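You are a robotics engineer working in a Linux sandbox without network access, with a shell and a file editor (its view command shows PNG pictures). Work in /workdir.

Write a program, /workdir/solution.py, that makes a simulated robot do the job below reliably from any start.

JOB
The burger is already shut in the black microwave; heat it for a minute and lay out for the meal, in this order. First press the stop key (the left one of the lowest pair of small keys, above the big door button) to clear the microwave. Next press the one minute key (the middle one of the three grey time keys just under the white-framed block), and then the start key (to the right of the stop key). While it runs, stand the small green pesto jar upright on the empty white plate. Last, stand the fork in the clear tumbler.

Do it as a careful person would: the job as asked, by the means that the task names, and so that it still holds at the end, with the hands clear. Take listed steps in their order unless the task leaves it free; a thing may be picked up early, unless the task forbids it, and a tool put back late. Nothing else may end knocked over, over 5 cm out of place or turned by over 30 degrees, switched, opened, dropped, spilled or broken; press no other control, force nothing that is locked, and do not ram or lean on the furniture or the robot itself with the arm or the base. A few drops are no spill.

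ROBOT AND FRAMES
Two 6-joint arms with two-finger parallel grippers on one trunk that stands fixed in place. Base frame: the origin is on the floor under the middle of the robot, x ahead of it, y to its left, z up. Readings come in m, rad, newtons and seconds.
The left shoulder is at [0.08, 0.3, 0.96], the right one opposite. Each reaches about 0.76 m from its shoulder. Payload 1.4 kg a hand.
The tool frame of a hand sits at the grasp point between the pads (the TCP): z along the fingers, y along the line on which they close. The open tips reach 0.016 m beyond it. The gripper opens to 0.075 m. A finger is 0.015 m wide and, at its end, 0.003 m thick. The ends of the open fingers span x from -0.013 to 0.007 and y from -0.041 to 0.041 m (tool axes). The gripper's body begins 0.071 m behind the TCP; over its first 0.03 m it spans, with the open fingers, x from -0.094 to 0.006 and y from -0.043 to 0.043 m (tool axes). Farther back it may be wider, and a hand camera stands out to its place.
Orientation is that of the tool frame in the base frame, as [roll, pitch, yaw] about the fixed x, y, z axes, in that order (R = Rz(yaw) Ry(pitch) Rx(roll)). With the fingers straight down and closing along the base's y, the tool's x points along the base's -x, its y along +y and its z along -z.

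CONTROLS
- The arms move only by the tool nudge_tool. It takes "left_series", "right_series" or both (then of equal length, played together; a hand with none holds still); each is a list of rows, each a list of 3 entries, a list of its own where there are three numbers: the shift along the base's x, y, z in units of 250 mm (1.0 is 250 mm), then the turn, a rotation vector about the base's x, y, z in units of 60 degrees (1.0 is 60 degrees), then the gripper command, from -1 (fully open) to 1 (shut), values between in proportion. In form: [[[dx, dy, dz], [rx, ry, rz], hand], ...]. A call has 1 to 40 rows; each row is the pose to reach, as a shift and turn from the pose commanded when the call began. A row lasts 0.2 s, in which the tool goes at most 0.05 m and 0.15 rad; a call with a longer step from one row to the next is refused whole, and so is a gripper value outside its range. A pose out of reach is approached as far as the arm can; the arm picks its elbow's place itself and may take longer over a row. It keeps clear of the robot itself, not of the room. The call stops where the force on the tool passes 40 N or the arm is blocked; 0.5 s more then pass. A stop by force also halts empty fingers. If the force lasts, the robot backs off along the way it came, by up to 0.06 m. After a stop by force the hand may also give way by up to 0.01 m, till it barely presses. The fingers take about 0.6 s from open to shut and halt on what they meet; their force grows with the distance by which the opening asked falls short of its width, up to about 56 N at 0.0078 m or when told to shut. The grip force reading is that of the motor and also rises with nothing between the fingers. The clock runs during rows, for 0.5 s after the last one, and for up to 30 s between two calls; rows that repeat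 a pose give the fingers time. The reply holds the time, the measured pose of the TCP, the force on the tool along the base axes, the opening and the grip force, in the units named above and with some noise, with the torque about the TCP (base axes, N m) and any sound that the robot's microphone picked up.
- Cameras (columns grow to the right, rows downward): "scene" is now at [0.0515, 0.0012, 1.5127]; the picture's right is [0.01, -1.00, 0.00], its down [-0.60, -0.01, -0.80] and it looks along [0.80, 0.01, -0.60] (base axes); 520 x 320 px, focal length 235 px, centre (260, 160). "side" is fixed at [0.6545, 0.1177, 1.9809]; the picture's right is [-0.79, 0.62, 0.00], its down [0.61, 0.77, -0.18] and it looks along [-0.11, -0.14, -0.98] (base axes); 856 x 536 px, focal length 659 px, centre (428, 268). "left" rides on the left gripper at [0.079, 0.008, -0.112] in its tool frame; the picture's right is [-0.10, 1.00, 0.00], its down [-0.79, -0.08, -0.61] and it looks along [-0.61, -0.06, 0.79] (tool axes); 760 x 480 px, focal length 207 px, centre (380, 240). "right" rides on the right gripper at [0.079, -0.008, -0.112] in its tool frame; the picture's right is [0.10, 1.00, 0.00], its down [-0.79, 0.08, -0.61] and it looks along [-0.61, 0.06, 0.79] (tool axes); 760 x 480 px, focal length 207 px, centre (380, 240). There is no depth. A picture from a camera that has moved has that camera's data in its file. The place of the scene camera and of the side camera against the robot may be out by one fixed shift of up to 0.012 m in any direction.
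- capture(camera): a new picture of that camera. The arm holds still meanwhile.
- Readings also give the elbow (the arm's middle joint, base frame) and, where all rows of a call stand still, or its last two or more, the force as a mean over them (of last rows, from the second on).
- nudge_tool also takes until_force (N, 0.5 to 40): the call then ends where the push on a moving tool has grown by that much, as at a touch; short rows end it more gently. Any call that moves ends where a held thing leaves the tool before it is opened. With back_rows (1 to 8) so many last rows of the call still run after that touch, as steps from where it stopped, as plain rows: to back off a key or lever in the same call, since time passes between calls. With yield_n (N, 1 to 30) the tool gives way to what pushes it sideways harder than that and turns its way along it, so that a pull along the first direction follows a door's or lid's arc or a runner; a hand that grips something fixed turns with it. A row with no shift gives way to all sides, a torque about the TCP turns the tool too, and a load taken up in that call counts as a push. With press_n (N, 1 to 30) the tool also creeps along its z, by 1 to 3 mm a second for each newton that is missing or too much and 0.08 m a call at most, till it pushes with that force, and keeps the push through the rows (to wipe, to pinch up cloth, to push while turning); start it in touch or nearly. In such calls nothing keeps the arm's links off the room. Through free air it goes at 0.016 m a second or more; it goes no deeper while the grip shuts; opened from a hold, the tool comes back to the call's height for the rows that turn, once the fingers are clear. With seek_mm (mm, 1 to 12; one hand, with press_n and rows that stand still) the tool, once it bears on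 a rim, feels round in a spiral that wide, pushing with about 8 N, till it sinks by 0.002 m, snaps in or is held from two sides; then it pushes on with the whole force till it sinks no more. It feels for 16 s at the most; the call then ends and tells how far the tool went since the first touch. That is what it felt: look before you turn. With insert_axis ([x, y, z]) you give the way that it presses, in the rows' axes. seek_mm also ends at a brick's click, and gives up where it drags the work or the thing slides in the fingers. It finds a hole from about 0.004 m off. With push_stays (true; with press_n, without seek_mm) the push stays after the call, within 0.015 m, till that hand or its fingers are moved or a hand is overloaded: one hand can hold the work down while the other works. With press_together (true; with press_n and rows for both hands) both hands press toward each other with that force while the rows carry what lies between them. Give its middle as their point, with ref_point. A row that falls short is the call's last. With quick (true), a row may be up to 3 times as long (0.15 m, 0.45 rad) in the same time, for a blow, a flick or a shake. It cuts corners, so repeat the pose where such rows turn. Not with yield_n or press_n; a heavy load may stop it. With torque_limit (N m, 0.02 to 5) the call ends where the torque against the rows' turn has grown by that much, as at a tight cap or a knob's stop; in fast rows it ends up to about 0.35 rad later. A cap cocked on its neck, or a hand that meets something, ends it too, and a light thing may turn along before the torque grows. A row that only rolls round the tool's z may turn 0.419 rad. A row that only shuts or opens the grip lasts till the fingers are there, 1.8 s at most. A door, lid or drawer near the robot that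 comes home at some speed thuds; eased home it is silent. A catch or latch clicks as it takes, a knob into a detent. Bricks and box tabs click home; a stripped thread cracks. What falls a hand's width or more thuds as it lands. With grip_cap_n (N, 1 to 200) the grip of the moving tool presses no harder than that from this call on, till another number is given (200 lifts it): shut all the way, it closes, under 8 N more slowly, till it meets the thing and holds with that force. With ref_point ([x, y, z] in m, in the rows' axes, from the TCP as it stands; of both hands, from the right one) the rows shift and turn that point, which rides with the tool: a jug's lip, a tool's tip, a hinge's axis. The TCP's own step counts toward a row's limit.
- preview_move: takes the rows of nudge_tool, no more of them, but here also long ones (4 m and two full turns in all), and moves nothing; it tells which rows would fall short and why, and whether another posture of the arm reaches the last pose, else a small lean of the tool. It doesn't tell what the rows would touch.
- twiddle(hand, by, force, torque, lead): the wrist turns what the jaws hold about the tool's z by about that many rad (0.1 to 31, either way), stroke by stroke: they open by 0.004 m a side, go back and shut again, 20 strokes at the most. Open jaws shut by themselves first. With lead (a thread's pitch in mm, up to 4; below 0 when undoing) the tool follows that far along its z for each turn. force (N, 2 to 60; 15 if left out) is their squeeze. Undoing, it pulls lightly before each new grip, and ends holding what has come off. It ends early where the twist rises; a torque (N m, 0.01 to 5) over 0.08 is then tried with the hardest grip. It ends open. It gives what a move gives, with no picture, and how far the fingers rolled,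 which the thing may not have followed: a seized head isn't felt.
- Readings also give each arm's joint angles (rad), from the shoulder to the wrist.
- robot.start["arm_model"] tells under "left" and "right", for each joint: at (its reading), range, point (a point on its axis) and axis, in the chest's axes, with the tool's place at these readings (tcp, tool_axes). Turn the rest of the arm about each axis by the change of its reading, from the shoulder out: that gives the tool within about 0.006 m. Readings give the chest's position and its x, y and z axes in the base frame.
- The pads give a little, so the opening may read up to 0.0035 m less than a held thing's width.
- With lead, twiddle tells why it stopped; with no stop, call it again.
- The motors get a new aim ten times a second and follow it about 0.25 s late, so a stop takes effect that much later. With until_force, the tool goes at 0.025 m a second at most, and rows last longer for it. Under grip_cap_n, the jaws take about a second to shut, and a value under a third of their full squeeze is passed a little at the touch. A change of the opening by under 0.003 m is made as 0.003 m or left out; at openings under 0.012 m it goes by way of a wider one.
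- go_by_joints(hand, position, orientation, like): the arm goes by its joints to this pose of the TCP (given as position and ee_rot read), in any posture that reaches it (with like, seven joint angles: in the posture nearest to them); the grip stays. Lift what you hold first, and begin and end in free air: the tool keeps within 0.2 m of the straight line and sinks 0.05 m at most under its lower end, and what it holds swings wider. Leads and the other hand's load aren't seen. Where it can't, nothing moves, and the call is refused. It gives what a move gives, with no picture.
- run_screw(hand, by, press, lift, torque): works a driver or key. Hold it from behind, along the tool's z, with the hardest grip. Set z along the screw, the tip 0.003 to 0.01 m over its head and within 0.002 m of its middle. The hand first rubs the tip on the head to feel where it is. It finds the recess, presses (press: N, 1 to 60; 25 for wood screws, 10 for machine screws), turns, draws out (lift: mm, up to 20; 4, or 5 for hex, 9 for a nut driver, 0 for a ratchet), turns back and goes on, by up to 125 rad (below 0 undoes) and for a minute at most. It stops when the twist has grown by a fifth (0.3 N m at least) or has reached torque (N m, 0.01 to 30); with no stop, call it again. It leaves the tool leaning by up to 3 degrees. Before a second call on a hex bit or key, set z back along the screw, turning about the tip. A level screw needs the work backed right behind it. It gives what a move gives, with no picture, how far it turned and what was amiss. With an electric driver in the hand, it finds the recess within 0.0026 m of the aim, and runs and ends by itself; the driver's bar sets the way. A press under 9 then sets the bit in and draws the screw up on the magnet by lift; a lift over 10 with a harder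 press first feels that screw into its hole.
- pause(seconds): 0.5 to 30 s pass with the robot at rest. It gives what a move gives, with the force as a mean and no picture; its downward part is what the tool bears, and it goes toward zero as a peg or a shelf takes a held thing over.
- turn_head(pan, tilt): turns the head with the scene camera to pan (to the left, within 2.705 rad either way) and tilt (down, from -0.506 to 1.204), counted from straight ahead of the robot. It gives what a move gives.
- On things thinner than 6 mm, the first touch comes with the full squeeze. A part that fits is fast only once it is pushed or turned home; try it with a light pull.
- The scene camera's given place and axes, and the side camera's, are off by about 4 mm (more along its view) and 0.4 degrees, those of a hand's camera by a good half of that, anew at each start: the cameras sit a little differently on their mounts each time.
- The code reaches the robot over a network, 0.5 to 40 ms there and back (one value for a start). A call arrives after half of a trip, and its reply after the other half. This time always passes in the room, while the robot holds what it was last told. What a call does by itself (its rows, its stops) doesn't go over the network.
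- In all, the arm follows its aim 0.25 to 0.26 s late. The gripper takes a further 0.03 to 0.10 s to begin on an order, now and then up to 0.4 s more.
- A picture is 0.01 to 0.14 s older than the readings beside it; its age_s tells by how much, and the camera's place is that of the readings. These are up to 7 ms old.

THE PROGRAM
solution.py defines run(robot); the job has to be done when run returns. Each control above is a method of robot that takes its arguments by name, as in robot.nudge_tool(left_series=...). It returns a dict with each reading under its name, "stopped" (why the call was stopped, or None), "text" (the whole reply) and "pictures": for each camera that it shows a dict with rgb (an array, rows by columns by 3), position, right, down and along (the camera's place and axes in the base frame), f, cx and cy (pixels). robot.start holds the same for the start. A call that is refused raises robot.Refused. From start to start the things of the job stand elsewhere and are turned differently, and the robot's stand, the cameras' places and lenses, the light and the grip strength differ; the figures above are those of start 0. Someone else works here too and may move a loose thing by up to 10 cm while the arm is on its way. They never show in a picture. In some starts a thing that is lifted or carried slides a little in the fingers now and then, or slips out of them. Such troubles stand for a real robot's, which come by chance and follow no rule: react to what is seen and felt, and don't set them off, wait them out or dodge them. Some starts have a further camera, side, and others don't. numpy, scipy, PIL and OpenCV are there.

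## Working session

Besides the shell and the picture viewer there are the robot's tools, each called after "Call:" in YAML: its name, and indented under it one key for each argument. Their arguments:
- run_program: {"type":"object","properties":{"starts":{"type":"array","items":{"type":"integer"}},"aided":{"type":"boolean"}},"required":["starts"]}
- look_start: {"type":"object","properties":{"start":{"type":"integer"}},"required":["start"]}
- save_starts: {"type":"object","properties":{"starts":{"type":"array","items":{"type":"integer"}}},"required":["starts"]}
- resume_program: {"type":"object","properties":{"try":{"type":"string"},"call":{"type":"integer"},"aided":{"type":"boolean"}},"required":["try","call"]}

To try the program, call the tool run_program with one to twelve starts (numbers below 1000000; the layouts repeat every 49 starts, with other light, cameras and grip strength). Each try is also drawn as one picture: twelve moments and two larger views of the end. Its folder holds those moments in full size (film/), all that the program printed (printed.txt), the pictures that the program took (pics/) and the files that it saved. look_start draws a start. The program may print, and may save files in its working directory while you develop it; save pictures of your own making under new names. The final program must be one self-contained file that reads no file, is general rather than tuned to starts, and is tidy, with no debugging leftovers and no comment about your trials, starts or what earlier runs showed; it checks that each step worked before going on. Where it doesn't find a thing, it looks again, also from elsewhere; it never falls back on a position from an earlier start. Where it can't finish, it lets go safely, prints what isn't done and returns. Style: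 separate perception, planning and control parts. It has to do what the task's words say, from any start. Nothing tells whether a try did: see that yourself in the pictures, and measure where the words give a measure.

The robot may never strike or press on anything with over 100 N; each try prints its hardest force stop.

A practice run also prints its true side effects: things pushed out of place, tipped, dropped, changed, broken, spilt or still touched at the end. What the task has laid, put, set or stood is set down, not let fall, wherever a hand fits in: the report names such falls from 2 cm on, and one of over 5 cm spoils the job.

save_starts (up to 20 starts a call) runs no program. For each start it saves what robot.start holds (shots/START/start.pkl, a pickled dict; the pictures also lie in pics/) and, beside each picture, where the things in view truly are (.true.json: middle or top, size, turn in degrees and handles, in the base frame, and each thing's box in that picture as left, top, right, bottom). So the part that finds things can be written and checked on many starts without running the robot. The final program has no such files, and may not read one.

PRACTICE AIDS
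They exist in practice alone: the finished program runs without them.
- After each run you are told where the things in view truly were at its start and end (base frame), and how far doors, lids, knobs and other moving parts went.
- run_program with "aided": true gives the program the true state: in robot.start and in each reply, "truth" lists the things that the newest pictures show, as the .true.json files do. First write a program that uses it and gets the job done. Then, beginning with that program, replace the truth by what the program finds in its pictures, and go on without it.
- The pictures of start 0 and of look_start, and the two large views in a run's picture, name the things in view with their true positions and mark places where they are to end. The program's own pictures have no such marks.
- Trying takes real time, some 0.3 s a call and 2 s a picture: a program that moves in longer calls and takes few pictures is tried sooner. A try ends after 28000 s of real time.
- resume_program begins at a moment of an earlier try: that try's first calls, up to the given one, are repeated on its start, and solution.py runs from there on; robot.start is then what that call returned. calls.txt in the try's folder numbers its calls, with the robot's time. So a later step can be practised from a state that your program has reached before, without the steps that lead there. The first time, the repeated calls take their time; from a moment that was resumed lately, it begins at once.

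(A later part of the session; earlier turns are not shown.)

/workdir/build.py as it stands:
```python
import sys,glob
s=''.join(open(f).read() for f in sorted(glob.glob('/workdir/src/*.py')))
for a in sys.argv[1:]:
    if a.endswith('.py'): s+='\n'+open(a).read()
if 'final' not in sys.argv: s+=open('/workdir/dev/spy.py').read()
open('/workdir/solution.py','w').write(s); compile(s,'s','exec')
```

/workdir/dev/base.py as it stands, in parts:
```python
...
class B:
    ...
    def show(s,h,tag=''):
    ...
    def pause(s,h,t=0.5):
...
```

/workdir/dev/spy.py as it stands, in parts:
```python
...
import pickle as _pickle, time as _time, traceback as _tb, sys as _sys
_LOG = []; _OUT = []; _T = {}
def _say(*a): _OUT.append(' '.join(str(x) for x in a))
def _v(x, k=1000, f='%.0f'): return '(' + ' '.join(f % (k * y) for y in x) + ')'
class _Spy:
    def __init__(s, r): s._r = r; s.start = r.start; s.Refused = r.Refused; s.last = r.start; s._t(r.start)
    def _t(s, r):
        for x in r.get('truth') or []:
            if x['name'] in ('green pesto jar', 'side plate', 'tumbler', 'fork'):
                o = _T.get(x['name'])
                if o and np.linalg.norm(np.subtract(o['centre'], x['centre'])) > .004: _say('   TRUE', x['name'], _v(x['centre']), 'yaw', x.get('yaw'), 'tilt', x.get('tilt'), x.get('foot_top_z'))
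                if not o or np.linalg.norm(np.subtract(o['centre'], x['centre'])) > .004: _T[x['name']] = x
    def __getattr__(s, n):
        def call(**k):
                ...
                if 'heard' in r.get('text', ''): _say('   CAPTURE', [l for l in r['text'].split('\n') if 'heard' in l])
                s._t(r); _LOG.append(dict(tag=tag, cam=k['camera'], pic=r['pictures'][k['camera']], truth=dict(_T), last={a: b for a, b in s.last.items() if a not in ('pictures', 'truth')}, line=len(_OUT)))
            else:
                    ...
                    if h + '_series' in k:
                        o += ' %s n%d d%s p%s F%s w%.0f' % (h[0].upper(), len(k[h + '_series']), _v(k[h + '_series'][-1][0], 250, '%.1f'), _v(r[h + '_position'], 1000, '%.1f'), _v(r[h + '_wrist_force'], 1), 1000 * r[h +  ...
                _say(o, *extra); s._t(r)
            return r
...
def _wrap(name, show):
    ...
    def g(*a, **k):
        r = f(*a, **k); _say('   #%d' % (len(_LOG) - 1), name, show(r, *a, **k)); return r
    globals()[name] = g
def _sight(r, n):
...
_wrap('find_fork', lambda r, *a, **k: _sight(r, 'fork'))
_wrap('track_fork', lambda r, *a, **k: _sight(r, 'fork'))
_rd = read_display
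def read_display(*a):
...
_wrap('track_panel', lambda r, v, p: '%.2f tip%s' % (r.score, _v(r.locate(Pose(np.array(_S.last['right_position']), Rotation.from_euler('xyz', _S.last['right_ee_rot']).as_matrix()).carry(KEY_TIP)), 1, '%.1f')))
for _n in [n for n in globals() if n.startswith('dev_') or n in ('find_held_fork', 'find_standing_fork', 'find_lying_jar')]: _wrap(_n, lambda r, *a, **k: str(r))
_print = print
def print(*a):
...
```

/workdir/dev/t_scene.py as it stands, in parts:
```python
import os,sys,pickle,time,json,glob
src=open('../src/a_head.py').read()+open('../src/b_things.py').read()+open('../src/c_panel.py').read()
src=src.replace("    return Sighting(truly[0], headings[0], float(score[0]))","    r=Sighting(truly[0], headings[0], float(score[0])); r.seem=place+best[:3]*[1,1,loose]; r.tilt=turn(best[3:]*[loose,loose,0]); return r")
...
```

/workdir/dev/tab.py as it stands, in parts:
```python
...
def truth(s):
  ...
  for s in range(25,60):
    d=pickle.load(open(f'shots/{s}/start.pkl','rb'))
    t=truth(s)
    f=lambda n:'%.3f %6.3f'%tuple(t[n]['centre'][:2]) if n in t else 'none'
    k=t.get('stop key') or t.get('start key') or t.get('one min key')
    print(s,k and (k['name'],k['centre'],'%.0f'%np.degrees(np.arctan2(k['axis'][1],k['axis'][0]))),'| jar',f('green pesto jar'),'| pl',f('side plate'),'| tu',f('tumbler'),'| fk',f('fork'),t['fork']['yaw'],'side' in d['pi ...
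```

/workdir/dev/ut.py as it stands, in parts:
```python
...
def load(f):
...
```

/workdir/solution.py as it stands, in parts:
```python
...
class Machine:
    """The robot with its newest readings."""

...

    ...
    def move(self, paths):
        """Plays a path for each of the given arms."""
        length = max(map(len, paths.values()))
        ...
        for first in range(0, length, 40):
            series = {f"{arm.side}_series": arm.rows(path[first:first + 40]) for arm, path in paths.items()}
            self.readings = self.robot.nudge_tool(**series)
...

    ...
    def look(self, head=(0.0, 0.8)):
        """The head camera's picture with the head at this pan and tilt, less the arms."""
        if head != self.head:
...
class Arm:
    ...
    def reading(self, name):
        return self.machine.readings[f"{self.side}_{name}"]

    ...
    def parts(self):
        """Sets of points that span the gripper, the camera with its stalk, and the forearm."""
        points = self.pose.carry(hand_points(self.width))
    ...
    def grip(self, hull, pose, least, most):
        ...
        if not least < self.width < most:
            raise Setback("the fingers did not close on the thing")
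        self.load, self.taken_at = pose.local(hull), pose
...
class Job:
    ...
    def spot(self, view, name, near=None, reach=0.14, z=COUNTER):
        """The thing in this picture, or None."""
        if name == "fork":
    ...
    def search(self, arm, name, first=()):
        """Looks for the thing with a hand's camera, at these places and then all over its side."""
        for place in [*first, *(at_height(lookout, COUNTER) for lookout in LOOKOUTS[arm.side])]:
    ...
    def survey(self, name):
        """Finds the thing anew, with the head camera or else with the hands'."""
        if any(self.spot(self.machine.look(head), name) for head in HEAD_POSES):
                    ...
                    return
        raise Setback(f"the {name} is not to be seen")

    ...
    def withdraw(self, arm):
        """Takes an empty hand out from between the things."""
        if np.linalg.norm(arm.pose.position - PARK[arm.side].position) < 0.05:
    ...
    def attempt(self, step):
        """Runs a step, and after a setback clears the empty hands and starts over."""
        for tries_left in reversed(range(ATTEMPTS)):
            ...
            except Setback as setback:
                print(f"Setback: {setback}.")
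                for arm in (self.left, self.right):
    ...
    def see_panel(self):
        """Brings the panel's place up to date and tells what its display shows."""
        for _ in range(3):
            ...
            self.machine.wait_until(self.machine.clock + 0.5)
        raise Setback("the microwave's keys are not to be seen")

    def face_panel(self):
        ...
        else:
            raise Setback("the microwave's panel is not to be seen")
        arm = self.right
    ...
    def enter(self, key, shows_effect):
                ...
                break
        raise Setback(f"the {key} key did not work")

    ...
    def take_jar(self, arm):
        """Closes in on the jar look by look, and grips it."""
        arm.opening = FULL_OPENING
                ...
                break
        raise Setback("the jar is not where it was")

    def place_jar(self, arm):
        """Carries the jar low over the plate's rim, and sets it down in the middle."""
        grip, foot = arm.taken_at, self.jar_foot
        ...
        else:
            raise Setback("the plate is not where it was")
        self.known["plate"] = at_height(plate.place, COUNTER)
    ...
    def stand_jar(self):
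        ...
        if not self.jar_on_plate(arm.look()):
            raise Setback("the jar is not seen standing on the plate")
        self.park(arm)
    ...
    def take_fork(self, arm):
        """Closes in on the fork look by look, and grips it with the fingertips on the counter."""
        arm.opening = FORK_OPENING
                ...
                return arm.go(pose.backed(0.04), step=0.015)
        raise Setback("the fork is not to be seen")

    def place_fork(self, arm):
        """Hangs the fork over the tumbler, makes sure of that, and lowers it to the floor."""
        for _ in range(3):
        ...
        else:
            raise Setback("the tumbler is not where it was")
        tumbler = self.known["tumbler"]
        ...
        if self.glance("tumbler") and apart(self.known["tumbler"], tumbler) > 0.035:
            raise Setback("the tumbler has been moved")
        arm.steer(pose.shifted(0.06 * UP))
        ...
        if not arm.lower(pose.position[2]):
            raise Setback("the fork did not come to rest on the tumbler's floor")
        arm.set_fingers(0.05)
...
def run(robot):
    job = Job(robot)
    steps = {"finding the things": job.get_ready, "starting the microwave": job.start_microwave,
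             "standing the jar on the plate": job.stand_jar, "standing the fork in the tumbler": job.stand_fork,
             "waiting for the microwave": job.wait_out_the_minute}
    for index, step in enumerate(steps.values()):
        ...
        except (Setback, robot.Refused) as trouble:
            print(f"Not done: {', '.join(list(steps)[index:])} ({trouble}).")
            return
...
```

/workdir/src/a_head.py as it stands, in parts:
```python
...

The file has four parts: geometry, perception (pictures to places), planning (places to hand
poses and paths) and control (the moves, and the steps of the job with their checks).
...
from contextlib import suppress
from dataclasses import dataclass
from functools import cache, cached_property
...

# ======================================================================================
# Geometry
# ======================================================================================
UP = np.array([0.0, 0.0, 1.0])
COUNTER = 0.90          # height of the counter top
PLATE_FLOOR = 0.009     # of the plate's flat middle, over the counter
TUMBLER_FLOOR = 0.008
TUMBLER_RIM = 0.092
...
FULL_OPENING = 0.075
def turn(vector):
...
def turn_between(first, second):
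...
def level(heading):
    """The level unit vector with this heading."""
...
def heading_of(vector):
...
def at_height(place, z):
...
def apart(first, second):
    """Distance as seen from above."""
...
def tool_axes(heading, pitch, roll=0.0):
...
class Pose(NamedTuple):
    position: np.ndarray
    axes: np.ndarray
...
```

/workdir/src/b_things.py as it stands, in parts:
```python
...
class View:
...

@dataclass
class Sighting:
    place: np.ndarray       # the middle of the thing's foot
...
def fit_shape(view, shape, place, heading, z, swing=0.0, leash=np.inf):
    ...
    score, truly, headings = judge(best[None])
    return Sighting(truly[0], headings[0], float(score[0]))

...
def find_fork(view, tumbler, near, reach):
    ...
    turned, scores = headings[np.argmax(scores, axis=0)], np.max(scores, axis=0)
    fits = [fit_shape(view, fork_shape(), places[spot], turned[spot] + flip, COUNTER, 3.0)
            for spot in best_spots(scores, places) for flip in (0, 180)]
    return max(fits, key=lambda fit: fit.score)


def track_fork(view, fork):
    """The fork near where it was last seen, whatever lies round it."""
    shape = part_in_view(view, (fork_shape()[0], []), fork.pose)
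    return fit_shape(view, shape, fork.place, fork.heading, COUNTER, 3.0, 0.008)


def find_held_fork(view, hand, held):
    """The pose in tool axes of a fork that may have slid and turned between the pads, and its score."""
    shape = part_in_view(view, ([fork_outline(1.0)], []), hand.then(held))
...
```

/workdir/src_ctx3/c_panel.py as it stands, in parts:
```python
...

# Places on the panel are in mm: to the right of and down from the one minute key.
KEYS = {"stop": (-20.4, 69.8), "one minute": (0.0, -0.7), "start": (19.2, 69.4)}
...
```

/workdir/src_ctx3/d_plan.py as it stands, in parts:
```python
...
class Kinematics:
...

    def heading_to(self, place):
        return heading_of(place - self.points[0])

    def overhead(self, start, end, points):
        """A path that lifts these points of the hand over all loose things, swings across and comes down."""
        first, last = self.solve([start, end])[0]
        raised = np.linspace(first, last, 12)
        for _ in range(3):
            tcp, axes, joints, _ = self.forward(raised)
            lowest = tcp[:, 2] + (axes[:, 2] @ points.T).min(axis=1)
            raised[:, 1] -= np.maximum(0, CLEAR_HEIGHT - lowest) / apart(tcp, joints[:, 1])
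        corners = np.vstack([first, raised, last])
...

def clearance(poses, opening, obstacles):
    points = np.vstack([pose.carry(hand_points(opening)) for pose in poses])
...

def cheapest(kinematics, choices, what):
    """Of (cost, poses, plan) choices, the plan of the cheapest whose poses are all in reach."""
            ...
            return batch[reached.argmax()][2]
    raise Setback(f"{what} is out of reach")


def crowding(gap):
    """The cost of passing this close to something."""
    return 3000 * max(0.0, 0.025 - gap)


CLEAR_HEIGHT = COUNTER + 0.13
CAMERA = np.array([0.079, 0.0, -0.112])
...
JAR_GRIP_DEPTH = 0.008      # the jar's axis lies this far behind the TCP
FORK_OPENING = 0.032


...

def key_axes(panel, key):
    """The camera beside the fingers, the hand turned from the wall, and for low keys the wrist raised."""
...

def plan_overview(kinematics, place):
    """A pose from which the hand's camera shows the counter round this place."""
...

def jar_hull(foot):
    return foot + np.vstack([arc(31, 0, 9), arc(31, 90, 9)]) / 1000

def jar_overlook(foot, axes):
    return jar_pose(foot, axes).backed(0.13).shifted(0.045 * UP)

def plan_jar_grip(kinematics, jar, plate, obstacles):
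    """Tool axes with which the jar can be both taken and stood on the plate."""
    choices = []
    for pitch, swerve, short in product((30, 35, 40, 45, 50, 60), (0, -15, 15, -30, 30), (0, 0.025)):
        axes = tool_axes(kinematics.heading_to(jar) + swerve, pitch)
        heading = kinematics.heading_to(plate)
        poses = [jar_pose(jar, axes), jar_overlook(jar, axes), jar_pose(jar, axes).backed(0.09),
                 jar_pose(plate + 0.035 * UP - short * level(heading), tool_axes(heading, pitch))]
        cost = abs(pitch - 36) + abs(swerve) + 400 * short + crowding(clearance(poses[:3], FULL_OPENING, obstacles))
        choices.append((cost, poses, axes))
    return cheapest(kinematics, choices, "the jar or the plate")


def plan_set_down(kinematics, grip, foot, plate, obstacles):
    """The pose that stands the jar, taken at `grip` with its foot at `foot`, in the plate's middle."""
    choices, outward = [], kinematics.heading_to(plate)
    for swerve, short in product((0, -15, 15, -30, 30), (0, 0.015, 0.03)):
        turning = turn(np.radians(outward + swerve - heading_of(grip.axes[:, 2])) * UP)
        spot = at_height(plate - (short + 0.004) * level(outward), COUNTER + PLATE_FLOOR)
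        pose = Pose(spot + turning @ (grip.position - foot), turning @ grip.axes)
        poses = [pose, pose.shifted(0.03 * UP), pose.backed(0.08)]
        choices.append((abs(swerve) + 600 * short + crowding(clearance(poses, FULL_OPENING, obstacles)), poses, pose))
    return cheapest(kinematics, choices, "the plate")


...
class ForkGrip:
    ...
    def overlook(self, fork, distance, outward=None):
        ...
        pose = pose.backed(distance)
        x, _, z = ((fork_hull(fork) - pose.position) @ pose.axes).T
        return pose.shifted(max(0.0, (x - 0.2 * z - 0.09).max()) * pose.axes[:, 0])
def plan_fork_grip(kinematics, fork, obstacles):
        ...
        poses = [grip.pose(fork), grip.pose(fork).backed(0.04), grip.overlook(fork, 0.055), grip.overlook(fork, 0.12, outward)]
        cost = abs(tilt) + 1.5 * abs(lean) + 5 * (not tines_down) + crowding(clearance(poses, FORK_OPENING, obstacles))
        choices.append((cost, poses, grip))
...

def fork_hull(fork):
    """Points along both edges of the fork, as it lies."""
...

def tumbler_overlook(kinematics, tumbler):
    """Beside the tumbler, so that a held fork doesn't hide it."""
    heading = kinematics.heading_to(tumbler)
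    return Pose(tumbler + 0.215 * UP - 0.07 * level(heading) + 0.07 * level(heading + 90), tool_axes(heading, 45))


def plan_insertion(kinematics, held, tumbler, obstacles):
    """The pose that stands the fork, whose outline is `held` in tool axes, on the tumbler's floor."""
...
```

```bash
cd /workdir; python - <<'E'
import re
s=open('src/b_things.py').read()
s=s.replace("return Sighting(truly[0], headings[0], float(score[0]))","return Sighting(at_height(truly[0], z), headings[0], float(score[0]))")
s=s.replace('''    fits = [fit_shape(view, fork_shape(), places[spot], turned[spot] + flip, COUNTER, 3.0)
            for spot in best_spots(scores, places) for flip in (0, 180)]
    return max(fits, key=lambda fit: fit.score)
''','''    fits = [fit_shape(view, fork_shape(), places[spot], turned[spot] + flip, COUNTER, 3.0)
            for spot in best_spots(scores, places) for flip in (0, 180)]
    best = max(fits, key=lambda fit: fit.score)
    return replace(track_fork(view, best), score=best.score)
''')
a=s.index('def track_fork'); b=s.index('def find_held_fork')
s=s[:a]+'''def track_fork(view, fork):
    """The fork, either way round, near where it was last seen and whatever lies beside it."""
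    fits = [fit_shape(view, part_in_view(view, (fork_shape()[0], []), guess.pose), guess.place, guess.heading, COUNTER, 3.0, 0.008)
            for guess in (fork, replace(fork, heading=fork.heading + 180))]
    return max(fits, key=lambda fit: fit.score)


'''+s[b:]
a=s.index('def find_held_fork'); b=s.index('# ======================================================================================\n# Perception: the robot')
s=s[:a]+'''def fit_fork(view, shape, pose, pivot, spread):
    """The best pose near this one, and its score; `spread` is the play along and about the pivot's axes."""
    start = pose.seen_from(pivot)

    def judge(trials):
        turns = turn(trials[:, 3:])
        places, turns = pivot.carry(trials[:, :3] + turns @ start.position), pivot.axes @ turns @ start.axes
        return match_shape(view, shape, places, turns) - 0.004 * ((trials / spread) ** 2).sum(axis=1), places, turns

    best = best_trial(lambda trials: judge(trials)[0], np.diag(np.square(spread)), [1200, 600] + [300] * 9)
    score, places, turns = judge(best[None])
    return float(score[0]), Pose(places[0], turns[0])


def find_held_fork(view, hand, held):
    """The score and the pose in tool axes of a fork that may have slid and turned between the pads."""
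    shape = part_in_view(view, ([fork_outline(1.0)], []), hand.then(held))
    guesses = [Pose(np.array([slide, 0, 0]), turn([0, swing, 0])).then(held) for slide in (-0.015, 0, 0.015) for swing in (-0.2, 0, 0.2)]
    fits = [fit_fork(view, shape, hand.then(guess), hand, [0.012, 0.001, 0.003, 0.04, 0.15, 0.015]) for guess in guesses]
    score, pose = max(fits, key=lambda fit: fit[0])
    return score, pose.seen_from(hand)


def find_standing_fork(view, tumbler, tines_down):
    """The score of the best match for the fork leaning in the tumbler, toward any side."""
    low_end, scores = FORK_SPINE[-1 if tines_down else 0] * [0.001, 0, 0.001], []
    for toward, spin in product(range(0, 360, 30), (0, 180)):
        axes = Rotation.from_euler("ZYX", [toward, 120 if tines_down else -60, spin], degrees=True).as_matrix()
        foot = Pose(tumbler + TUMBLER_FLOOR * UP - 0.026 * level(toward), axes)
        pose = foot.shifted(-axes @ low_end)
        scores.append(fit_fork(view, ([fork_outline(1.0)], []), pose, foot, [0.005, 0.007, 0.005, 0.6, 0.08, 0.12])[0])
    return max(scores)


'''+s[b:]
open('src/b_things.py','w').write(s)
s=open('src/a_head.py').read()
s=s.replace("from dataclasses import dataclass","from dataclasses import dataclass, replace")
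open('src/a_head.py','w').write(s)

s=open('src/d_plan.py').read()
s=s.replace('''    def heading_to(self, place):
        return heading_of(place - self.points[0])
''','''    def heading_to(self, place):
        return heading_of(place - self.points[0])

    def distance_to(self, place):
        return apart(place, self.points[0])

    def wrist(self, poses):
        """Points round the joint at the forearm's end, which the tool's pose alone doesn't fix."""
        ball = np.vstack([arc(52 * np.cos(angle), 52 * np.sin(angle), 13) for angle in (0, -0.6, -1.2)]) / 1000
        return (self.forward(self.solve(poses)[0])[2][:, 3, None] + ball).reshape(-1, 3)
''')
a=s.index('def clearance'); b=s.index('def cheapest')
s=s[:a]+'''def swept(poses, opening):
    return np.vstack([pose.carry(hand_points(opening)) for pose in poses])


def crowding(points, obstacles):
    """The cost of having these points of the robot close to the obstacles."""
    gaps = [np.maximum(apart(points, foot) - radius, points[:, 2] - foot[2] - height).min() for foot, radius, height in obstacles]
    return 3000 * max(0.0, 0.025 - min(gaps, default=1.0))


'''+s[b:]
s=s.replace('''def crowding(gap):
    """The cost of passing this close to something."""
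    return 3000 * max(0.0, 0.025 - gap)


''','')
a=s.index('def key_axes'); b=s.index('def plan_overview')
s=s[:a]+'''def key_pose(panel, key, pitch, gap):
    """The shut fingers `gap` mm before a key, the camera beside them and the hand turned from the wall."""
    return tip_pose(panel.point(*KEYS[key], -gap), tool_axes(heading_of(panel.axes[2]) - 16, pitch, 95))


def plan_key_pitch(kinematics, start, panel, key, obstacles):
    """Level fingers skid least on a key, but the wrist has to clear what stands on the counter."""
    def cost(pitch):
        poses = straight(start, key_pose(panel, key, pitch, 54), key_pose(panel, key, pitch, 0))
        return pitch + crowding(np.vstack([swept(poses, 0), kinematics.wrist(poses)]) - 0.008 * UP, obstacles)

    return min(range(8, 27, 3), key=cost)


def key_stroke(start, panel, pitch, reach):
    """One push by `reach` mm and back; it rises by as much as pitched fingers would skid down."""
    rise = 0.3 * (pitch - 8)
    marks = [(0, reach - 3), (rise, reach), (rise, reach), (rise + 4, reach - 12), (rise + 8, reach - 24), (rise + 12, reach - 36)]
    return [start.shifted(np.array([0, -up, inward]) @ panel.axes / 1000) for up, inward in marks]


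'''+s[b:]
a=s.index('def jar_hull'); b=s.index('def jar_overlook')
s=s[:a]+s[b:]
a=s.index('def plan_jar_grip'); b=s.index('@dataclass\nclass ForkGrip')
s=s[:a]+'''def plan_jar_grip(kinematics, jar, plate, obstacles):
    """Tool axes with which the jar can be both taken and stood on the plate."""
    choices, outward = [], kinematics.heading_to(plate)
    for pitch, swerve, short in product((30, 33, 36, 40, 45, 50, 60), (0, -15, 15, -30, 30), (0, 0.012, 0.025)):
        axes = tool_axes(kinematics.heading_to(jar) + swerve, pitch)
        grip, over_plate = jar_pose(jar, axes), jar_pose(plate - short * level(outward), tool_axes(outward, pitch))
        poses = [grip, jar_overlook(jar, axes), grip.backed(0.09), grip.shifted(JAR_LIFT), over_plate.shifted(JAR_LIFT)]
        cost = abs(pitch - 36) + abs(swerve) + 800 * short + crowding(swept(poses[:3], FULL_OPENING), obstacles)
        choices.append((cost, poses, axes))
    return cheapest(kinematics, choices, "the jar or the plate")


def plan_set_down(kinematics, held, plate, obstacles):
    """The pose that stands the jar, which has the pose `held` in tool axes, in the plate's middle."""
    choices, outward = [], kinematics.heading_to(plate)
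    for swerve, short in product((0, -15, 15, -30, 30), (0, 0.006, 0.012, 0.018, 0.025, 0.032)):
        axes = turn(np.radians(outward + swerve - heading_of(held.axes[2])) * UP) @ held.axes.T
        pose = Pose(plate + PLATE_FLOOR * UP - short * level(outward) - axes @ held.position, axes)
        poses = [pose, pose.shifted(JAR_LIFT - PLATE_FLOOR * UP), pose.backed(0.08)]
        choices.append((abs(swerve) + 600 * short + crowding(swept(poses, FULL_OPENING), obstacles), poses, pose))
    return cheapest(kinematics, choices, "the plate")


'''+s[b:]
s=s.replace('''FORK_OPENING = 0.032
''','''JAR_LIFT = 0.075 * UP       # as commanded; the soft arm hangs lower
JAR_HULL = np.vstack([arc(31, 0, 9), arc(31, 90, 9)]) / 1000
FORK_HULL = np.vstack([fork_line(-97, 97, 14, side) for side in (-1, 1)]) / 1000
FORK_OPENING = 0.032
''')
s=s.replace("x, _, z = ((fork_hull(fork) - pose.position) @ pose.axes).T","x, _, z = pose.local(fork.pose.carry(FORK_HULL)).T")
s=s.replace("crowding(clearance(poses, FORK_OPENING, obstacles))","crowding(swept(poses, FORK_OPENING), obstacles)")
a=s.index('def fork_hull'); b=s.index('def tumbler_overlook')
s=s[:a]+s[b:]
s=s.replace("- 0.07 * level(heading) + 0.07 * level(heading + 90), tool_axes(heading, 45))","- 0.07 * level(heading) + 0.07 * level(heading + 90), tool_axes(heading + 10, 45))")
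a=s.index('def plan_insertion')
s=s[:a]+'''def plan_insertion(kinematics, outline, tumbler, obstacles):
    """Poses for the fork with this outline in tool axes: its end over the tumbler's middle, and on the floor."""
    run = outline[outline[:, 0].argmax()] - outline[outline[:, 0].argmin()]
    tilt = np.degrees(np.arctan2(-run[2], run[0]))
    choices = []
    for pitch, swerve in product(range(-16, 45, 4), (0, -15, 15, -30, 30)):
        axes = tool_axes(kinematics.heading_to(tumbler) + swerve, pitch)
        hanging = outline @ axes.T
        lowest = hanging[:, 2].min()
        inside, end = hanging[hanging[:, 2] < lowest + TUMBLER_RIM], hanging[hanging[:, 2] < lowest + 0.01]
        entry = Pose(tumbler + TUMBLER_RIM * UP - at_height(end.mean(axis=0), lowest), axes)
        rest = Pose(tumbler + TUMBLER_FLOOR * UP - at_height((inside.min(axis=0) + inside.max(axis=0)) / 2, lowest), axes)
        poses = [rest, entry.shifted(0.05 * UP), rest.backed(0.07)]
        cost = 0.1 * (pitch + tilt - 18) ** 2 + abs(swerve) + crowding(swept(poses, 0.05), [*obstacles, Obstacle(tumbler, 1.0, 0.005)])
        choices.append((cost, poses, (entry, rest)))
    return cheapest(kinematics, choices, "the tumbler")


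'''
open('src/d_plan.py','w').write(s)
E
cat > src/e_control.py <<'E'
# ======================================================================================
# Control: the robot
# ======================================================================================

class Machine:
    """The robot with its newest readings."""

    def __init__(self, robot):
        self.robot, self.readings = robot, robot.start
        self.left, self.right = Arm(self, "left"), Arm(self, "right")
        self.head = None

    @property
    def clock(self):
        return self.readings["clock"]

    def move(self, paths):
        """Plays a path for each of the given arms."""
        length = max(map(len, paths.values()))
        paths = {arm: path + path[-1:] * (length - len(path)) for arm, path in paths.items()}
        for first in range(0, length, 40):
            parts = {arm: path[first:first + 40] for arm, path in paths.items()}
            try:
                self.readings = self.robot.nudge_tool(**{f"{arm.side}_series": arm.rows(part) for arm, part in parts.items()})
            except self.robot.Refused as refusal:
                raise Setback(f"a move was refused: {refusal}") from refusal
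            stopped, short = self.readings["stopped"], "out of reach" in self.readings["text"]
            for arm, part in parts.items():
                if stopped or short:
                    arm.aim = arm.pose
                else:
                    arm.aim, arm.lag = part[-1], part[-1].position - arm.pose.position
            if stopped or short and any(apart(arm.aim.position, path[-1].position) > 0.02 for arm, path in paths.items()):
                raise Setback(f"a move was cut short: {stopped or 'out of reach'}")

    def wait_until(self, clock):
        while self.clock < clock:
            self.readings = self.robot.pause(seconds=float(np.clip(clock - self.clock, 0.5, 30)))

    def heard(self, sound):
        return any(line.startswith("heard") and sound in line for line in self.readings["text"].splitlines())

    def picture(self, camera):
        return self.robot.capture(camera=camera)["pictures"][camera]

    def look(self, head=(0.0, 0.8)):
        """The head camera's picture with the head at this pan and tilt, less the arms."""
        if head != self.head:
            self.readings, self.head = self.robot.turn_head(pan=head[0], tilt=head[1]), head
        view = View(self.picture("scene"))
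        for arm in (self.left, self.right):
            for part in arm.parts():
                view.hide(part)
        return view


class Load(NamedTuple):
    """A thing in the hand."""
    pose: Pose              # in tool axes
    hull: np.ndarray        # points in its own axes
    taken_at: Pose          # the hand's pose when it took it

    @property
    def points(self):
        return self.pose.carry(self.hull)


class Arm:
    def __init__(self, machine, side):
        self.machine, self.side = machine, side
        self.kinematics = Kinematics(machine.robot.start, side)
        self.aim = self.pose            # the commanded pose
        self.lag = np.zeros(3)          # by how much the soft joints stay behind it
        self.opening = FULL_OPENING     # as commanded
        self.load = None
        self.camera_offset = np.zeros(3)

    def reading(self, name):
        return self.machine.readings[f"{self.side}_{name}"]

    @property
    def pose(self):
        return Pose(np.array(self.reading("position")), Rotation.from_euler("xyz", self.reading("ee_rot")).as_matrix())

    @property
    def width(self):
        return self.reading("gripper_width")

    @property
    def holds(self):
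        return self.load is not None and self.width > 0.002

    @property
    def parked(self):
        return np.linalg.norm(self.pose.position - PARK[self.side].position) < 0.05

    def parts(self):
        """Sets of points that span the gripper, the camera with its stalk, and the forearm."""
        points = self.pose.carry(hand_points(self.width))
        corners = 0.045 * np.vstack([np.eye(3), -np.eye(3)])
        return points[:36], points[36:48], np.vstack([points[48:], self.reading("elbow") + corners])

    def rows(self, path):
        grip = 1 - 2 * self.opening / FULL_OPENING
        return [[((pose.position - self.aim.position) / 0.25).tolist(),
                 (turn_between(self.aim.axes, pose.axes) / np.radians(60)).tolist(), grip] for pose in path]

    def follow(self, path):
        self.machine.move({self: path})

    def go(self, *stops, step=0.04):
        self.follow(straight(self.aim, *stops, step=step))

    def route(self, pose):
        points = hand_points(self.opening)
        return self.kinematics.overhead(self.aim, pose, np.vstack([points, self.load.points]) if self.holds else points)

    def travel(self, pose):
        self.follow(self.route(pose))

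    def shift(self, shift, step=0.04):
        self.go(self.aim.shifted(shift), step=step)

    def steer(self, pose, step=0.02):
        """Goes to the pose, allowing for the lag."""
        self.go(pose.shifted(self.lag), step=step)

    def settle(self, pose, within=0.003):
        for _ in range(2):
            if np.linalg.norm(pose.position - self.pose.position) > within:
                self.steer(pose)

    def lower(self, floor):
        """Sinks in short steps till the hand rests on something, which is expected near the height `floor`."""
        stalled = 0.0
        while stalled < (0.008 if self.pose.position[2] < floor + 0.012 else 0.03):
            before = self.pose.position[2]
            if before < floor - 0.025:
                break
            step = np.clip(before - floor - 0.008, 0.006, 0.016)
            self.shift(-step * UP, step=0.006)
            sunk = before - self.pose.position[2]
            stalled = stalled + step - sunk if sunk < 0.6 * step else 0.0
        return self.pose.position[2] - floor

    def set_fingers(self, opening):
        self.opening, self.load = opening, None
        self.follow([self.aim] * 2)

    def grip(self, load, least, most):
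        """Shuts on a thing whose width lies between least and most."""
        self.set_fingers(0.0)
        if not least < self.width < most:
            raise Setback("the fingers did not close on the thing")
        self.load = load

    def finger_look(self, picture):
        return (picture, *self.pose, self.width)

    def look(self, hide_load=True):
        picture, pose = dict(self.machine.picture(self.side)), self.pose
        picture["position"] = picture["position"] + pose.axes @ self.camera_offset
        view = hand_view(picture, *pose, self.width)
        if self.holds and hide_load:
            view.hide(pose.carry(self.load.points))
        return view


# ======================================================================================
# Control: the job
# ======================================================================================

PARK = {"left": Pose(np.array([0.16, 0.58, 1.15]), tool_axes(70, 40)),
        "right": Pose(np.array([0.30, -0.33, 1.20]), tool_axes(0, 5))}
HEAD_POSES = [(0.0, 0.8), (-0.35, 0.6), (0.35, 0.85)]
LOOKOUTS = {"left": [(0.45, 0.27), (0.55, 0.15), (0.42, 0.08)], "right": [(0.47, -0.22), (0.52, -0.05)]}
SHAPES = {"jar": jar_shape, "plate": plate_shape, "tumbler": tumbler_shape}
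SIZES = {"jar": (0.03, 0.095), "plate": (0.1, 0.02), "tumbler": (0.04, TUMBLER_RIM)}
ENOUGH = {"jar": (0.42, 0.42), "plate": (0.45, 0.45), "tumbler": (0.29, 0.4), "fork": (0.4, 0.5)}    # scores: head, hand
ATTEMPTS = 5


class Job:
    def __init__(self, robot):
        self.machine = Machine(robot)
        self.arms = self.left, self.right = self.machine.left, self.machine.right
        self.known = {}         # where each thing was last seen
        self.panel = None
        self.keyed = False      # whether a time may have been entered
        self.started = None     # when the microwave began to run

    # ---- looking

    def spot(self, view, name, near=None, reach=0.14, z=COUNTER):
        """The thing in this picture, or None."""
        if name == "fork":
            sighting = find_fork(view, self.known["tumbler"], near, reach)
        else:
            sighting = find_round(view, SHAPES[name], near, reach, z)
        if sighting.score < ENOUGH[name][view.pivot is not None]:
            return None
        self.known[name] = at_height(sighting.place, COUNTER)
        return sighting

    def search(self, arm, name, first=()):
        """Looks for the thing with a hand's camera, at these places and then all over its side."""
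        for place in [*first, *(at_height(lookout, COUNTER) for lookout in LOOKOUTS[arm.side])]:
            arm.travel(plan_overview(arm.kinematics, place))
            sighting = self.spot(arm.look(), name, place, 0.16)
            if sighting:
                return sighting
        return None

    def survey(self, name):
        """Finds the thing anew, with the head camera or else with the hands'."""
        if any(self.spot(self.machine.look(head), name) for head in HEAD_POSES):
            return
        for arm in self.arms[::-1] if name in ("jar", "plate") else self.arms:
            if not arm.holds:
                sighting = self.search(arm, name)
                self.park(arm)
                if sighting:
                    return
        raise Setback(f"the {name} is not to be seen")

    def glance(self, name):
        return self.spot(self.machine.look(), name, self.known[name])

    def obstacles(self, *names):
        return [Obstacle(self.known[name], *SIZES[name]) for name in names]

    # ---- getting ready, and clear

    def park(self, *arms):
        self.machine.move({arm: arm.route(PARK[arm.side]) for arm in arms})

    def get_ready(self):
        start = self.machine.robot.start
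        looks = {arm: [arm.finger_look(start["pictures"][arm.side])] for arm in self.arms}
        self.park(*self.arms)
        for arm in self.arms:
            arm.camera_offset = camera_offset(looks[arm] + [arm.finger_look(self.machine.picture(arm.side))])[0]
        for name in ("plate", "jar", "tumbler"):
            self.survey(name)

    def withdraw(self, arm):
        """Takes an empty hand out from between the things."""
        if arm.parked:
            return
        with suppress(Setback):
            arm.set_fingers(FULL_OPENING if arm.width > 0.02 else arm.opening)
            if arm.pose.position[2] < CLEAR_HEIGHT + 0.05:
                arm.steer(arm.pose.backed(0.06))
        with suppress(Setback):
            self.park(arm)

    def put_back(self, arm):
        with suppress(Setback):
            arm.travel(arm.load.taken_at.shifted(0.04 * UP))
            arm.lower(arm.load.taken_at.position[2])
        arm.set_fingers(min(FULL_OPENING, arm.width + 0.025))

    def attempt(self, step):
        """Runs a step, and after a setback clears the empty hands and starts over."""
        for tries_left in reversed(range(ATTEMPTS)):
            try:
                return step()
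            except Setback as setback:
                print(f"Setback: {setback}.")
                for arm in self.arms:
                    if arm.holds and not tries_left:
                        self.put_back(arm)
                    if not arm.holds:
                        self.withdraw(arm)
                if not tries_left:
                    raise

    # ---- the microwave

    def see_panel(self):
        """Brings the panel's place up to date and tells what its display shows."""
        for _ in range(4):
            view, before = self.right.look(), self.panel
            panel = track_panel(view, before)
            jump = np.linalg.norm(panel.origin - before.origin)
            if panel.score > 0.5 and jump < 0.12:
                self.panel = panel
                if jump < 0.02:
                    return read_display(view, panel)
        raise Setback("the microwave's keys are not to be seen")

    def face_panel(self):
        for head in HEAD_POSES:
            self.panel = find_panel(self.machine.look(head))
            if self.panel and self.panel.score > 0.35:
                break
        else:
            raise Setback("the microwave's panel is not to be seen")
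        arm = self.right
        arm.opening = 0.0
        heading = arm.kinematics.heading_to(self.panel.origin)
        arm.travel(tip_pose(self.panel.origin - 0.14 * level(heading) + 0.05 * UP, tool_axes(heading - 20, 20, 95)))
        self.see_panel()

    def push(self, key, depth):
        """Closes in on the key look by look and pushes it once, by `depth` mm; tells whether it clicked."""
        arm = self.right
        pitch = plan_key_pitch(arm.kinematics, arm.aim, self.panel, key, self.obstacles("jar", "plate"))
        arm.go(*(key_pose(self.panel, key, pitch, gap) for gap in (54, 46, 38)))
        for _ in range(8):
            self.see_panel()
            tip = self.panel.locate(arm.pose.carry(KEY_TIP))
            miss, gap = np.subtract(KEYS[key], tip[:2]) - (0, 1.2), -tip[2]
            if gap < 4.5:
                break
            arm.shift(np.r_[miss * (0.9 if gap > 8 else 0.5), 0.55 * gap] @ self.panel.axes / 1000, step=0.01)
        on_target = gap < 4.5 and (np.abs(miss) < (4.5, 3.5)).all()
        arm.follow(key_stroke(arm.aim, self.panel, pitch, gap + depth) if on_target else [arm.aim.backed(0.03)])
        return self.machine.heard("click")

    def press(self, key, wanted=None):
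        """Pushes the key, deeper each time, till it clicks or the display shows what is wanted."""
        for depth in (3, 3, 4, 5, 6):
            clicked = self.push(key, depth)
            if clicked and wanted is None:
                return
            for _ in range(3 if wanted else 0):
                if self.see_panel().startswith(wanted):
                    return
                self.machine.wait_until(self.machine.clock + 0.7)
            if clicked:
                break
        raise Setback(f"the {key} key did not work")

    def start_microwave(self):
        self.face_panel()
        self.press("stop")
        if self.keyed:      # a running microwave is only paused by the first press
            self.press("stop")
        self.keyed = True
        self.press("one minute", " 100")
        self.press("start", " 05")
        self.started = self.machine.clock
        self.right.go(tip_pose(self.panel.point(0, 10, -65), self.right.aim.axes))

    # ---- the jar

    def take_jar(self, arm):
        """Closes in on the jar look by look, and grips it."""
        arm.opening = FULL_OPENING
        for _ in range(3):
            jar = self.known["jar"]
            axes = plan_jar_grip(arm.kinematics, jar, self.known["plate"], self.obstacles("plate", "tumbler"))
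            arm.travel(jar_overlook(jar, axes))
            seen = self.spot(arm.look(), "jar", jar)
            if not seen:
                break
            if apart(seen.place, jar) > 0.035:
                continue
            for distance, leash, enough in ((0.095, 0.008, 0.42), (0.055, 0.004, 0.25)):
                arm.steer(jar_pose(seen.place, axes).backed(distance))
                seen = track_round(arm.look(), jar_shape, seen.place, leash)
                if seen.score < enough:
                    arm.go(jar_overlook(jar, axes))
                    break
            else:
                arm.steer(jar_pose(seen.place, axes))
                arm.settle(jar_pose(seen.place, axes))
                return arm.grip(Load(seen.pose.seen_from(arm.pose), JAR_HULL, arm.pose), 0.054, 0.066)
        raise Setback("the jar is not where it was")

    def place_jar(self, arm):
        """Carries the jar low over the plate's rim, and sets it down in the middle."""
        carrying = Pose(at_height(arm.pose.position, arm.load.taken_at.position[2] + 0.042), arm.aim.axes)
        if arm.pose.position[2] < carrying.position[2] - 0.02:
            arm.steer(carrying.shifted(0.02 * UP), step=0.015)
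        arm.settle(carrying, 0.006)
        for _ in range(3):
            if not self.glance("plate"):
                self.spot(arm.look(), "plate", self.known["plate"])
            pose = plan_set_down(arm.kinematics, arm.load.pose, self.known["plate"], self.obstacles("tumbler"))
            arm.steer(pose.shifted(0.033 * UP), step=0.025)
            plate = track_round(arm.look(), plate_shape, self.known["plate"])
            if plate.score > 0.6 and apart(plate.place, self.known["plate"]) < 0.04:
                break
        else:
            raise Setback("the plate is not where it was")
        self.known["plate"] = plate.place
        pose = plan_set_down(arm.kinematics, arm.load.pose, plate.place, self.obstacles("tumbler"))
        arm.steer(pose.shifted(0.018 * UP))
        arm.lower(pose.position[2])
        arm.set_fingers(FULL_OPENING)
        arm.go(pose.backed(0.08), pose.backed(0.12).shifted(0.06 * UP))

    def jar_on_plate(self, view):
        jar = self.spot(view, "jar", self.known["plate"], z=COUNTER + PLATE_FLOOR)
        plate = self.spot(view, "plate", self.known["plate"])
        return bool(jar and plate and apart(jar.place, plate.place) < 0.045)

    def arm_for_jar(self):
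        """The right arm, unless the jar or the plate is far off for it and nearer to the left."""
        left, right = (max(arm.kinematics.distance_to(self.known[name]) for name in ("jar", "plate")) for arm in self.arms)
        return self.left if right > max(0.6, left + 0.02) else self.right

    def stand_jar(self):
        arm = next((arm for arm in self.arms if arm.holds), None)
        if arm is None:
            if self.right.parked:
                if self.jar_on_plate(self.machine.look()):
                    return
                self.survey("jar")
            arm = self.arm_for_jar()
            if arm is self.left:
                self.park(self.right)
            self.take_jar(arm)
        self.place_jar(arm)
        if not self.jar_on_plate(arm.look()):
            raise Setback("the jar is not seen standing on the plate")
        self.park(arm)

    # ---- the fork

    def follow_fork(self, arm, fork):
        """The fork as the hand sees it now, or None if it doesn't lie as it did."""
        view = arm.look()
        seen = track_fork(view, fork)
        rival = track_fork(view, find_fork(view, self.known["tumbler"], fork.place, 0.12))
        moved = rival.score > seen.score + 0.04 and apart(rival.place, seen.place) > 0.025
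        return seen if seen.score > 0.68 and level(seen.heading) @ level(fork.heading) > 0.95 and not moved else None

    def take_fork(self, arm):
        """Closes in on the fork look by look, and grips it with the fingertips on the counter."""
        arm.opening = FORK_OPENING
        self.spot(self.machine.look(), "fork")
        for _ in range(3):
            fork = self.search(arm, "fork", [self.known["fork"]] if "fork" in self.known else [])
            if not fork:
                break
            grip = plan_fork_grip(arm.kinematics, fork, self.obstacles("tumbler", "jar", "plate"))
            arm.travel(grip.overlook(fork, 0.12, arm.kinematics.heading_to(fork.place)))
            for distance in (0.055, 0.022, 0.012):
                fork = self.follow_fork(arm, fork)
                if not fork:
                    break
                pose = grip.pose(fork)
                arm.steer(grip.overlook(fork, distance) if distance > 0.03 else pose.backed(distance))
            else:
                arm.lower(pose.position[2])
                arm.grip(Load(fork.pose.seen_from(pose), FORK_HULL, pose), 0.003, 0.014)
                return arm.go(pose.backed(0.04), step=0.015)
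        raise Setback("the fork is not to be seen")

    def check_hold(self, arm):
        """Allows for a slide of the fork between the pads."""
        score, pose = find_held_fork(arm.look(hide_load=False), arm.pose, arm.load.pose)

    def tumbler_stays(self, tumbler):
        if self.glance("tumbler") and apart(self.known["tumbler"], tumbler) > 0.035:
            raise Setback("the tumbler has been moved")

    def place_fork(self, arm):
        """Hangs the fork over the tumbler, makes sure of that, and lowers it to the floor."""
        for _ in range(3):
            expected = self.known["tumbler"]
            arm.travel(tumbler_overlook(arm.kinematics, expected))
            if not self.spot(arm.look(), "tumbler", expected):
                self.survey("tumbler")
            elif apart(self.known["tumbler"], expected) < 0.04:
                break
        else:
            raise Setback("the tumbler is not where it was")
        tumbler = self.known["tumbler"]
        self.check_hold(arm)
        entry, rest = plan_insertion(arm.kinematics, arm.load.points, tumbler, self.obstacles("jar", "plate"))
        arm.go(entry.shifted(0.04 * UP), step=0.03)
        arm.settle(entry.shifted(0.022 * UP))
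        self.check_hold(arm)
        self.tumbler_stays(tumbler)
        arm.steer(entry.shifted(-0.025 * UP))
        arm.steer(rest.shifted(0.025 * UP))
        if abs(arm.lower(rest.position[2])) > 0.022:
            raise Setback("the fork did not come to rest on the tumbler's floor")
        self.tumbler_stays(tumbler)
        self.known["tumbler"], self.tines_down = tumbler, arm.load.pose.axes[0, 0] > 0
        arm.set_fingers(0.05)
        arm.go(rest.backed(0.09).shifted(0.015 * UP), rest.backed(0.12).shifted(0.08 * UP))

    def fork_in_tumbler(self, arm):
        arm.travel(tumbler_overlook(arm.kinematics, self.known["tumbler"]))
        view = arm.look()
        self.spot(view, "tumbler", self.known["tumbler"])
        return find_standing_fork(view, self.known["tumbler"], self.tines_down) > 0.3

    def stand_fork(self):
        arm = self.left
        if not arm.holds:
            self.survey("tumbler")
            self.take_fork(arm)
        self.place_fork(arm)
        if not self.fork_in_tumbler(arm):
            raise Setback("the fork is not seen standing in the tumbler")
        self.park(arm)

    def wait_out_the_minute(self):
        self.machine.wait_until(self.started + 60)
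        self.jar_on_plate(self.machine.look())


def run(robot):
    job = Job(robot)
    steps = {"finding the things": job.get_ready, "starting the microwave": job.start_microwave,
             "standing the jar on the plate": job.stand_jar, "standing the fork in the tumbler": job.stand_fork,
             "waiting for the microwave": job.wait_out_the_minute}
    for index, step in enumerate(steps.values()):
        try:
            job.attempt(step)
        except (Setback, robot.Refused) as trouble:
            print(f"Not done: {', '.join(list(steps)[index:])} ({trouble}).")
            return
    print("Done.")
E
python - <<'E'
s=open('/workdir/dev/spy.py').read()
s=s.replace("""                _say(o, *extra); s._t(r)""","""                        A = _ARMS.get(h)
                        if A is not None:
                            o += ' lag%.0f' % (1000 * (r[h + '_position'][2] - A.aim.position[2]) - 250 * k[h + '_series'][-1][0][2])
                            if A.load is not None:
                                P = Pose(np.array(r[h + '_position']), Rotation.from_euler('xyz', r[h + '_ee_rot']).as_matrix())
                                for x in r.get('truth') or []:
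                                    if x['name'] == ('fork' if len(A.load.hull) > 20 else 'green pesto jar'): o += ' in' + _v(P.local(np.array(x['centre']))) + ' tilt%s/p%.0f' % (x.get('tilt'), -np.degrees(np.arcsin(P.axes[2, 2])))
                _say(o, *extra); s._t(r, [A for A in _ARMS.values() if A.load is not None and A.width > .002])""")
s=s.replace("def _t(s, r):","def _t(s, r, quiet=False):").replace("if o and np.linalg","if o and not (quiet and x['name'] == ('fork' if len(quiet[0].load.hull) > 20 else 'green pesto jar')) and np.linalg")
s=s.replace("_LOG = []; _OUT = []; _T = {}","_LOG = []; _OUT = []; _T = {}; _ARMS = {}\n_ai = Arm.__init__\ndef _ai2(s, m, side): _ai(s, m, side); _ARMS[side] = s\nArm.__init__ = _ai2")
s=s.replace("line=len(_OUT)))","line=len(_OUT), load={h: (tuple(A.load.pose), A.load.hull) for h, A in _ARMS.items() if A.load is not None}))")
s=s.replace("for _n in [n for n in globals() if n.startswith('dev_') or n in ('find_held_fork', 'find_standing_fork', 'find_lying_jar')]: _wrap(_n, lambda r, *a, **k: str(r))",
"""_wrap('find_standing_fork', lambda r, *a: '%.2f' % r)
_wrap('plan_key_pitch', lambda r, *a: str(r))
_wrap('find_held_fork', lambda r, v, H, h: '%.2f mid%s was%s rot%s' % (r[0], _v(r[1].position), _v(h.position), _v(np.degrees(turn_between(h.axes, r[1].axes)), 1)))""")
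s=s.replace("_wrap('track_fork', lambda r, *a, **k: _sight(r, 'fork'))","_wrap('track_fork', lambda r, *a, **k: _sight(r, 'fork') if _sys._getframe(2).f_code.co_name != 'find_fork' else None)")
s=s.replace("r = f(*a, **k); _say('   #%d' % (len(_LOG) - 1), name, show(r, *a, **k)); return r","r = f(*a, **k); t = show(r, *a, **k)\n        if t: _say('   #%d' % (len(_LOG) - 1), name, t)\n        return r")
open('/workdir/dev/spy.py','w').write(s)
E
cat > dev/t_plan.py <<'E'
import sys,pickle,time,glob; sys.path[:0]=['/workdir','/workdir/dev']
exec(''.join(open(f).read() for f in sorted(glob.glob('/workdir/src/*.py'))))
from tab import truth
out=[]
for s in range(49):
    d=pickle.load(open(f'shots/{s}/start.pkl','rb')); T=truth(s); L,R=Kinematics(d,'left'),Kinematics(d,'right')
    P={k:at_height(T[n]['centre'],.9) for k,n in dict(jar='green pesto jar',plate='side plate',tumbler='tumbler',fork='fork').items()}
    ob=lambda *n:[Obstacle(P[k],*SIZES[k]) for k in n]
    t=time.time(); o=f'{s} '
    try:
        for k,n in (('stop','stop key'),('one minute','one min key'),('start','start key')):
            if n in T: 
                pan=upright_panel(np.array(T[n]['centre']),-16); pan=upright_panel(pan.point(-KEYS[k][0],-KEYS[k][1]),-16); break
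        h=R.heading_to(pan.origin); a=tip_pose(pan.origin-.14*level(h)+.05*UP,tool_axes(h-20,20,95))
        for k in KEYS:
            p=plan_key_pitch(R,a,pan,k,ob('jar','plate')); a=key_pose(pan,k,p,30); o+='%d,'%p
        o+='e%.1f '%R.solve([key_pose(pan,k,p,0)])[0][0,2]
        l,r=(max(K.distance_to(P[n]) for n in('jar','plate')) for K in (L,R)); K=L if r>max(.6,l+.02) else R
        a=plan_jar_grip(K,P['jar'],P['plate'],ob('plate','tumbler')); o+='%s%.0f sw%.0f '%('L' if K is L else 'R',-np.degrees(np.arcsin(a[2,2])),heading_of(a[:,2])-K.heading_to(P['jar']))
        p=plan_set_down(K,Pose(P['jar'],turn([0,0,1.])).seen_from(jar_pose(P['jar'],a)),P['plate'],ob('tumbler')); o+='off%.0f '%(1000*apart(p.position-at_height(.008*p.axes[:,2],0),P['plate']))
        P['jar']=P['plate']; f=Sighting(P['fork'],T['fork']['yaw'],1); g=plan_fork_grip(L,f,ob('tumbler','jar','plate')); p=g.pose(f)
        o+='%s t%d l%d '%('T' if g.tines_down else 'H',g.tilt,g.lean)
        e,q=plan_insertion(L,f.pose.seen_from(p).carry(FORK_HULL),P['tumbler'],ob('jar','plate')); o+='low%.0f p%.0f sw%.0f'%(1000*q.carry(hand_points(0))[:,2].min()-900,-np.degrees(np.arcsin(q.axes[2,2])),heading_of(q.axes[:,2])-L.heading_to(P['tumbler']))
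        if not L.reaches([[tumbler_overlook(L,P['tumbler'])]])[0]: o+=' OVL!'
    except Setback as e: o+=str(e)
    out.append(o.replace(' sw0','').replace(' sw-0','').replace('off0 ','').replace(' t0 l0',''))
for i in range(25): print('%-62s'%out[i],out[i+25] if i<24 else '')
print(time.time()-t)
E
python build.py; OMP_NUM_THREADS=1 python dev/t_plan.py
```

```text
0 26,8,23,e0.8 R36 H t15 l0 low34 p12                          25 26,8,26,e0.7 R36 T low62 p12
1 26,8,23,e0.8 R36 T t30 l0 low19 p-0                          26 26,14,26,e0.7 R30 T low62 p12
2 20,8,20,e0.9 R36 H t20 l0 low30 p12                          27 26,8,26,e0.7 R36 T t0 l5 low62 p12
3 14,8,8,e1.1 R36 T low62 p12                                  28 26,11,20,e0.9 R36 T t5 l0 low52 p8
4 26,8,23,e1.3 R36 T low62 p12                                 29 23,8,26,e0.7 R36 T t25 l0 low25 p-0
5 26,8,26,e0.7 R36 H t5 l0 low54 p20                           30 8,8,8,e1.5 R36 T low62 p12
6 20,8,20,e0.9 R36 T low62 p12                                 31 26,8,8,e1.1 R36 T low62 p12
7 26,8,20,e0.9 R36 H low64 p24                                 32 26,8,23,e1.3 R36 T t-5 l0 low71 p16
8 26,8,26,e0.7 R36 T low62 p12                                 33 8,11,20,e1.3 R36 T low62 p12
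9 23,8,26,e0.7 R36 T low62 p12                                 34 11,8,8,e1.1 R36 H t10 l0 low38 p12
10 23,8,20,e0.9 R36 T low62 p12                                35 20,8,20,e1.3 R36 T t0 l-10 low62 p12
11 23,8,20,e0.9 R36 H t5 l0 low54 p20                          36 17,8,23,e0.8 R36 T t20 l0 low30 p-0
12 23,8,26,e0.7 R36 T t0 l-5 low62 p12                         37 26,11,26,e0.7 R36 H low64 p24
13 26,11,26,e1.2 R36 T low62 p12                               38 23,8,26,e0.7 R36 T t15 l0 low35 p-0
14 26,8,26,e0.7 R36 H low64 p24                                39 26,8,23,e0.8 R36 H t5 l0 low54 p20
15 8,8,8,e1.1 L36 T t15 l15 low36 p-0                          40 23,8,8,e1.1 R36 T t15 l0 low35 p-0
16 20,8,20,e1.4 R36 T low62 p12                                41 17,8,20,e0.9 R36 T t15 l-5 low35 p-0
17 14,8,8,e1.5 R36 H low64 p24                                 42 14,8,8,e1.5 R36 T low62 p12
18 26,11,26,e0.7 R36 T t0 l-15 low62 p12                       43 26,14,26,e0.7 R36 H t5 l0 low54 p20
19 20,8,26,e0.7 R36 H low64 p24                                44 26,8,23,e0.8 R36 T t25 l10 low26 p-0
20 8,8,8,e1.5 R36 H t-5 l0 low74 p28                           45 23,8,20,e0.9 R36 T low62 p12
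21 26,8,26,e1.2 R36 H t5 l0 low54 p20                          46 26,11,26,e0.7 R36 T t5 l0 low52 p8
22 23,8,20,e0.9 R36 T t5 l-5 low53 p8                          47 26,14,26,e0.7 R36 H t15 l5 low35 p12
23 26,8,26,e0.7 R36 T t10 l0 low43 p4                          48 8,8,8,e1.1 L36 T low62 p12
24 8,8,8,e1.1 R36 T low62 p12                                  
1.0666871070861816
```

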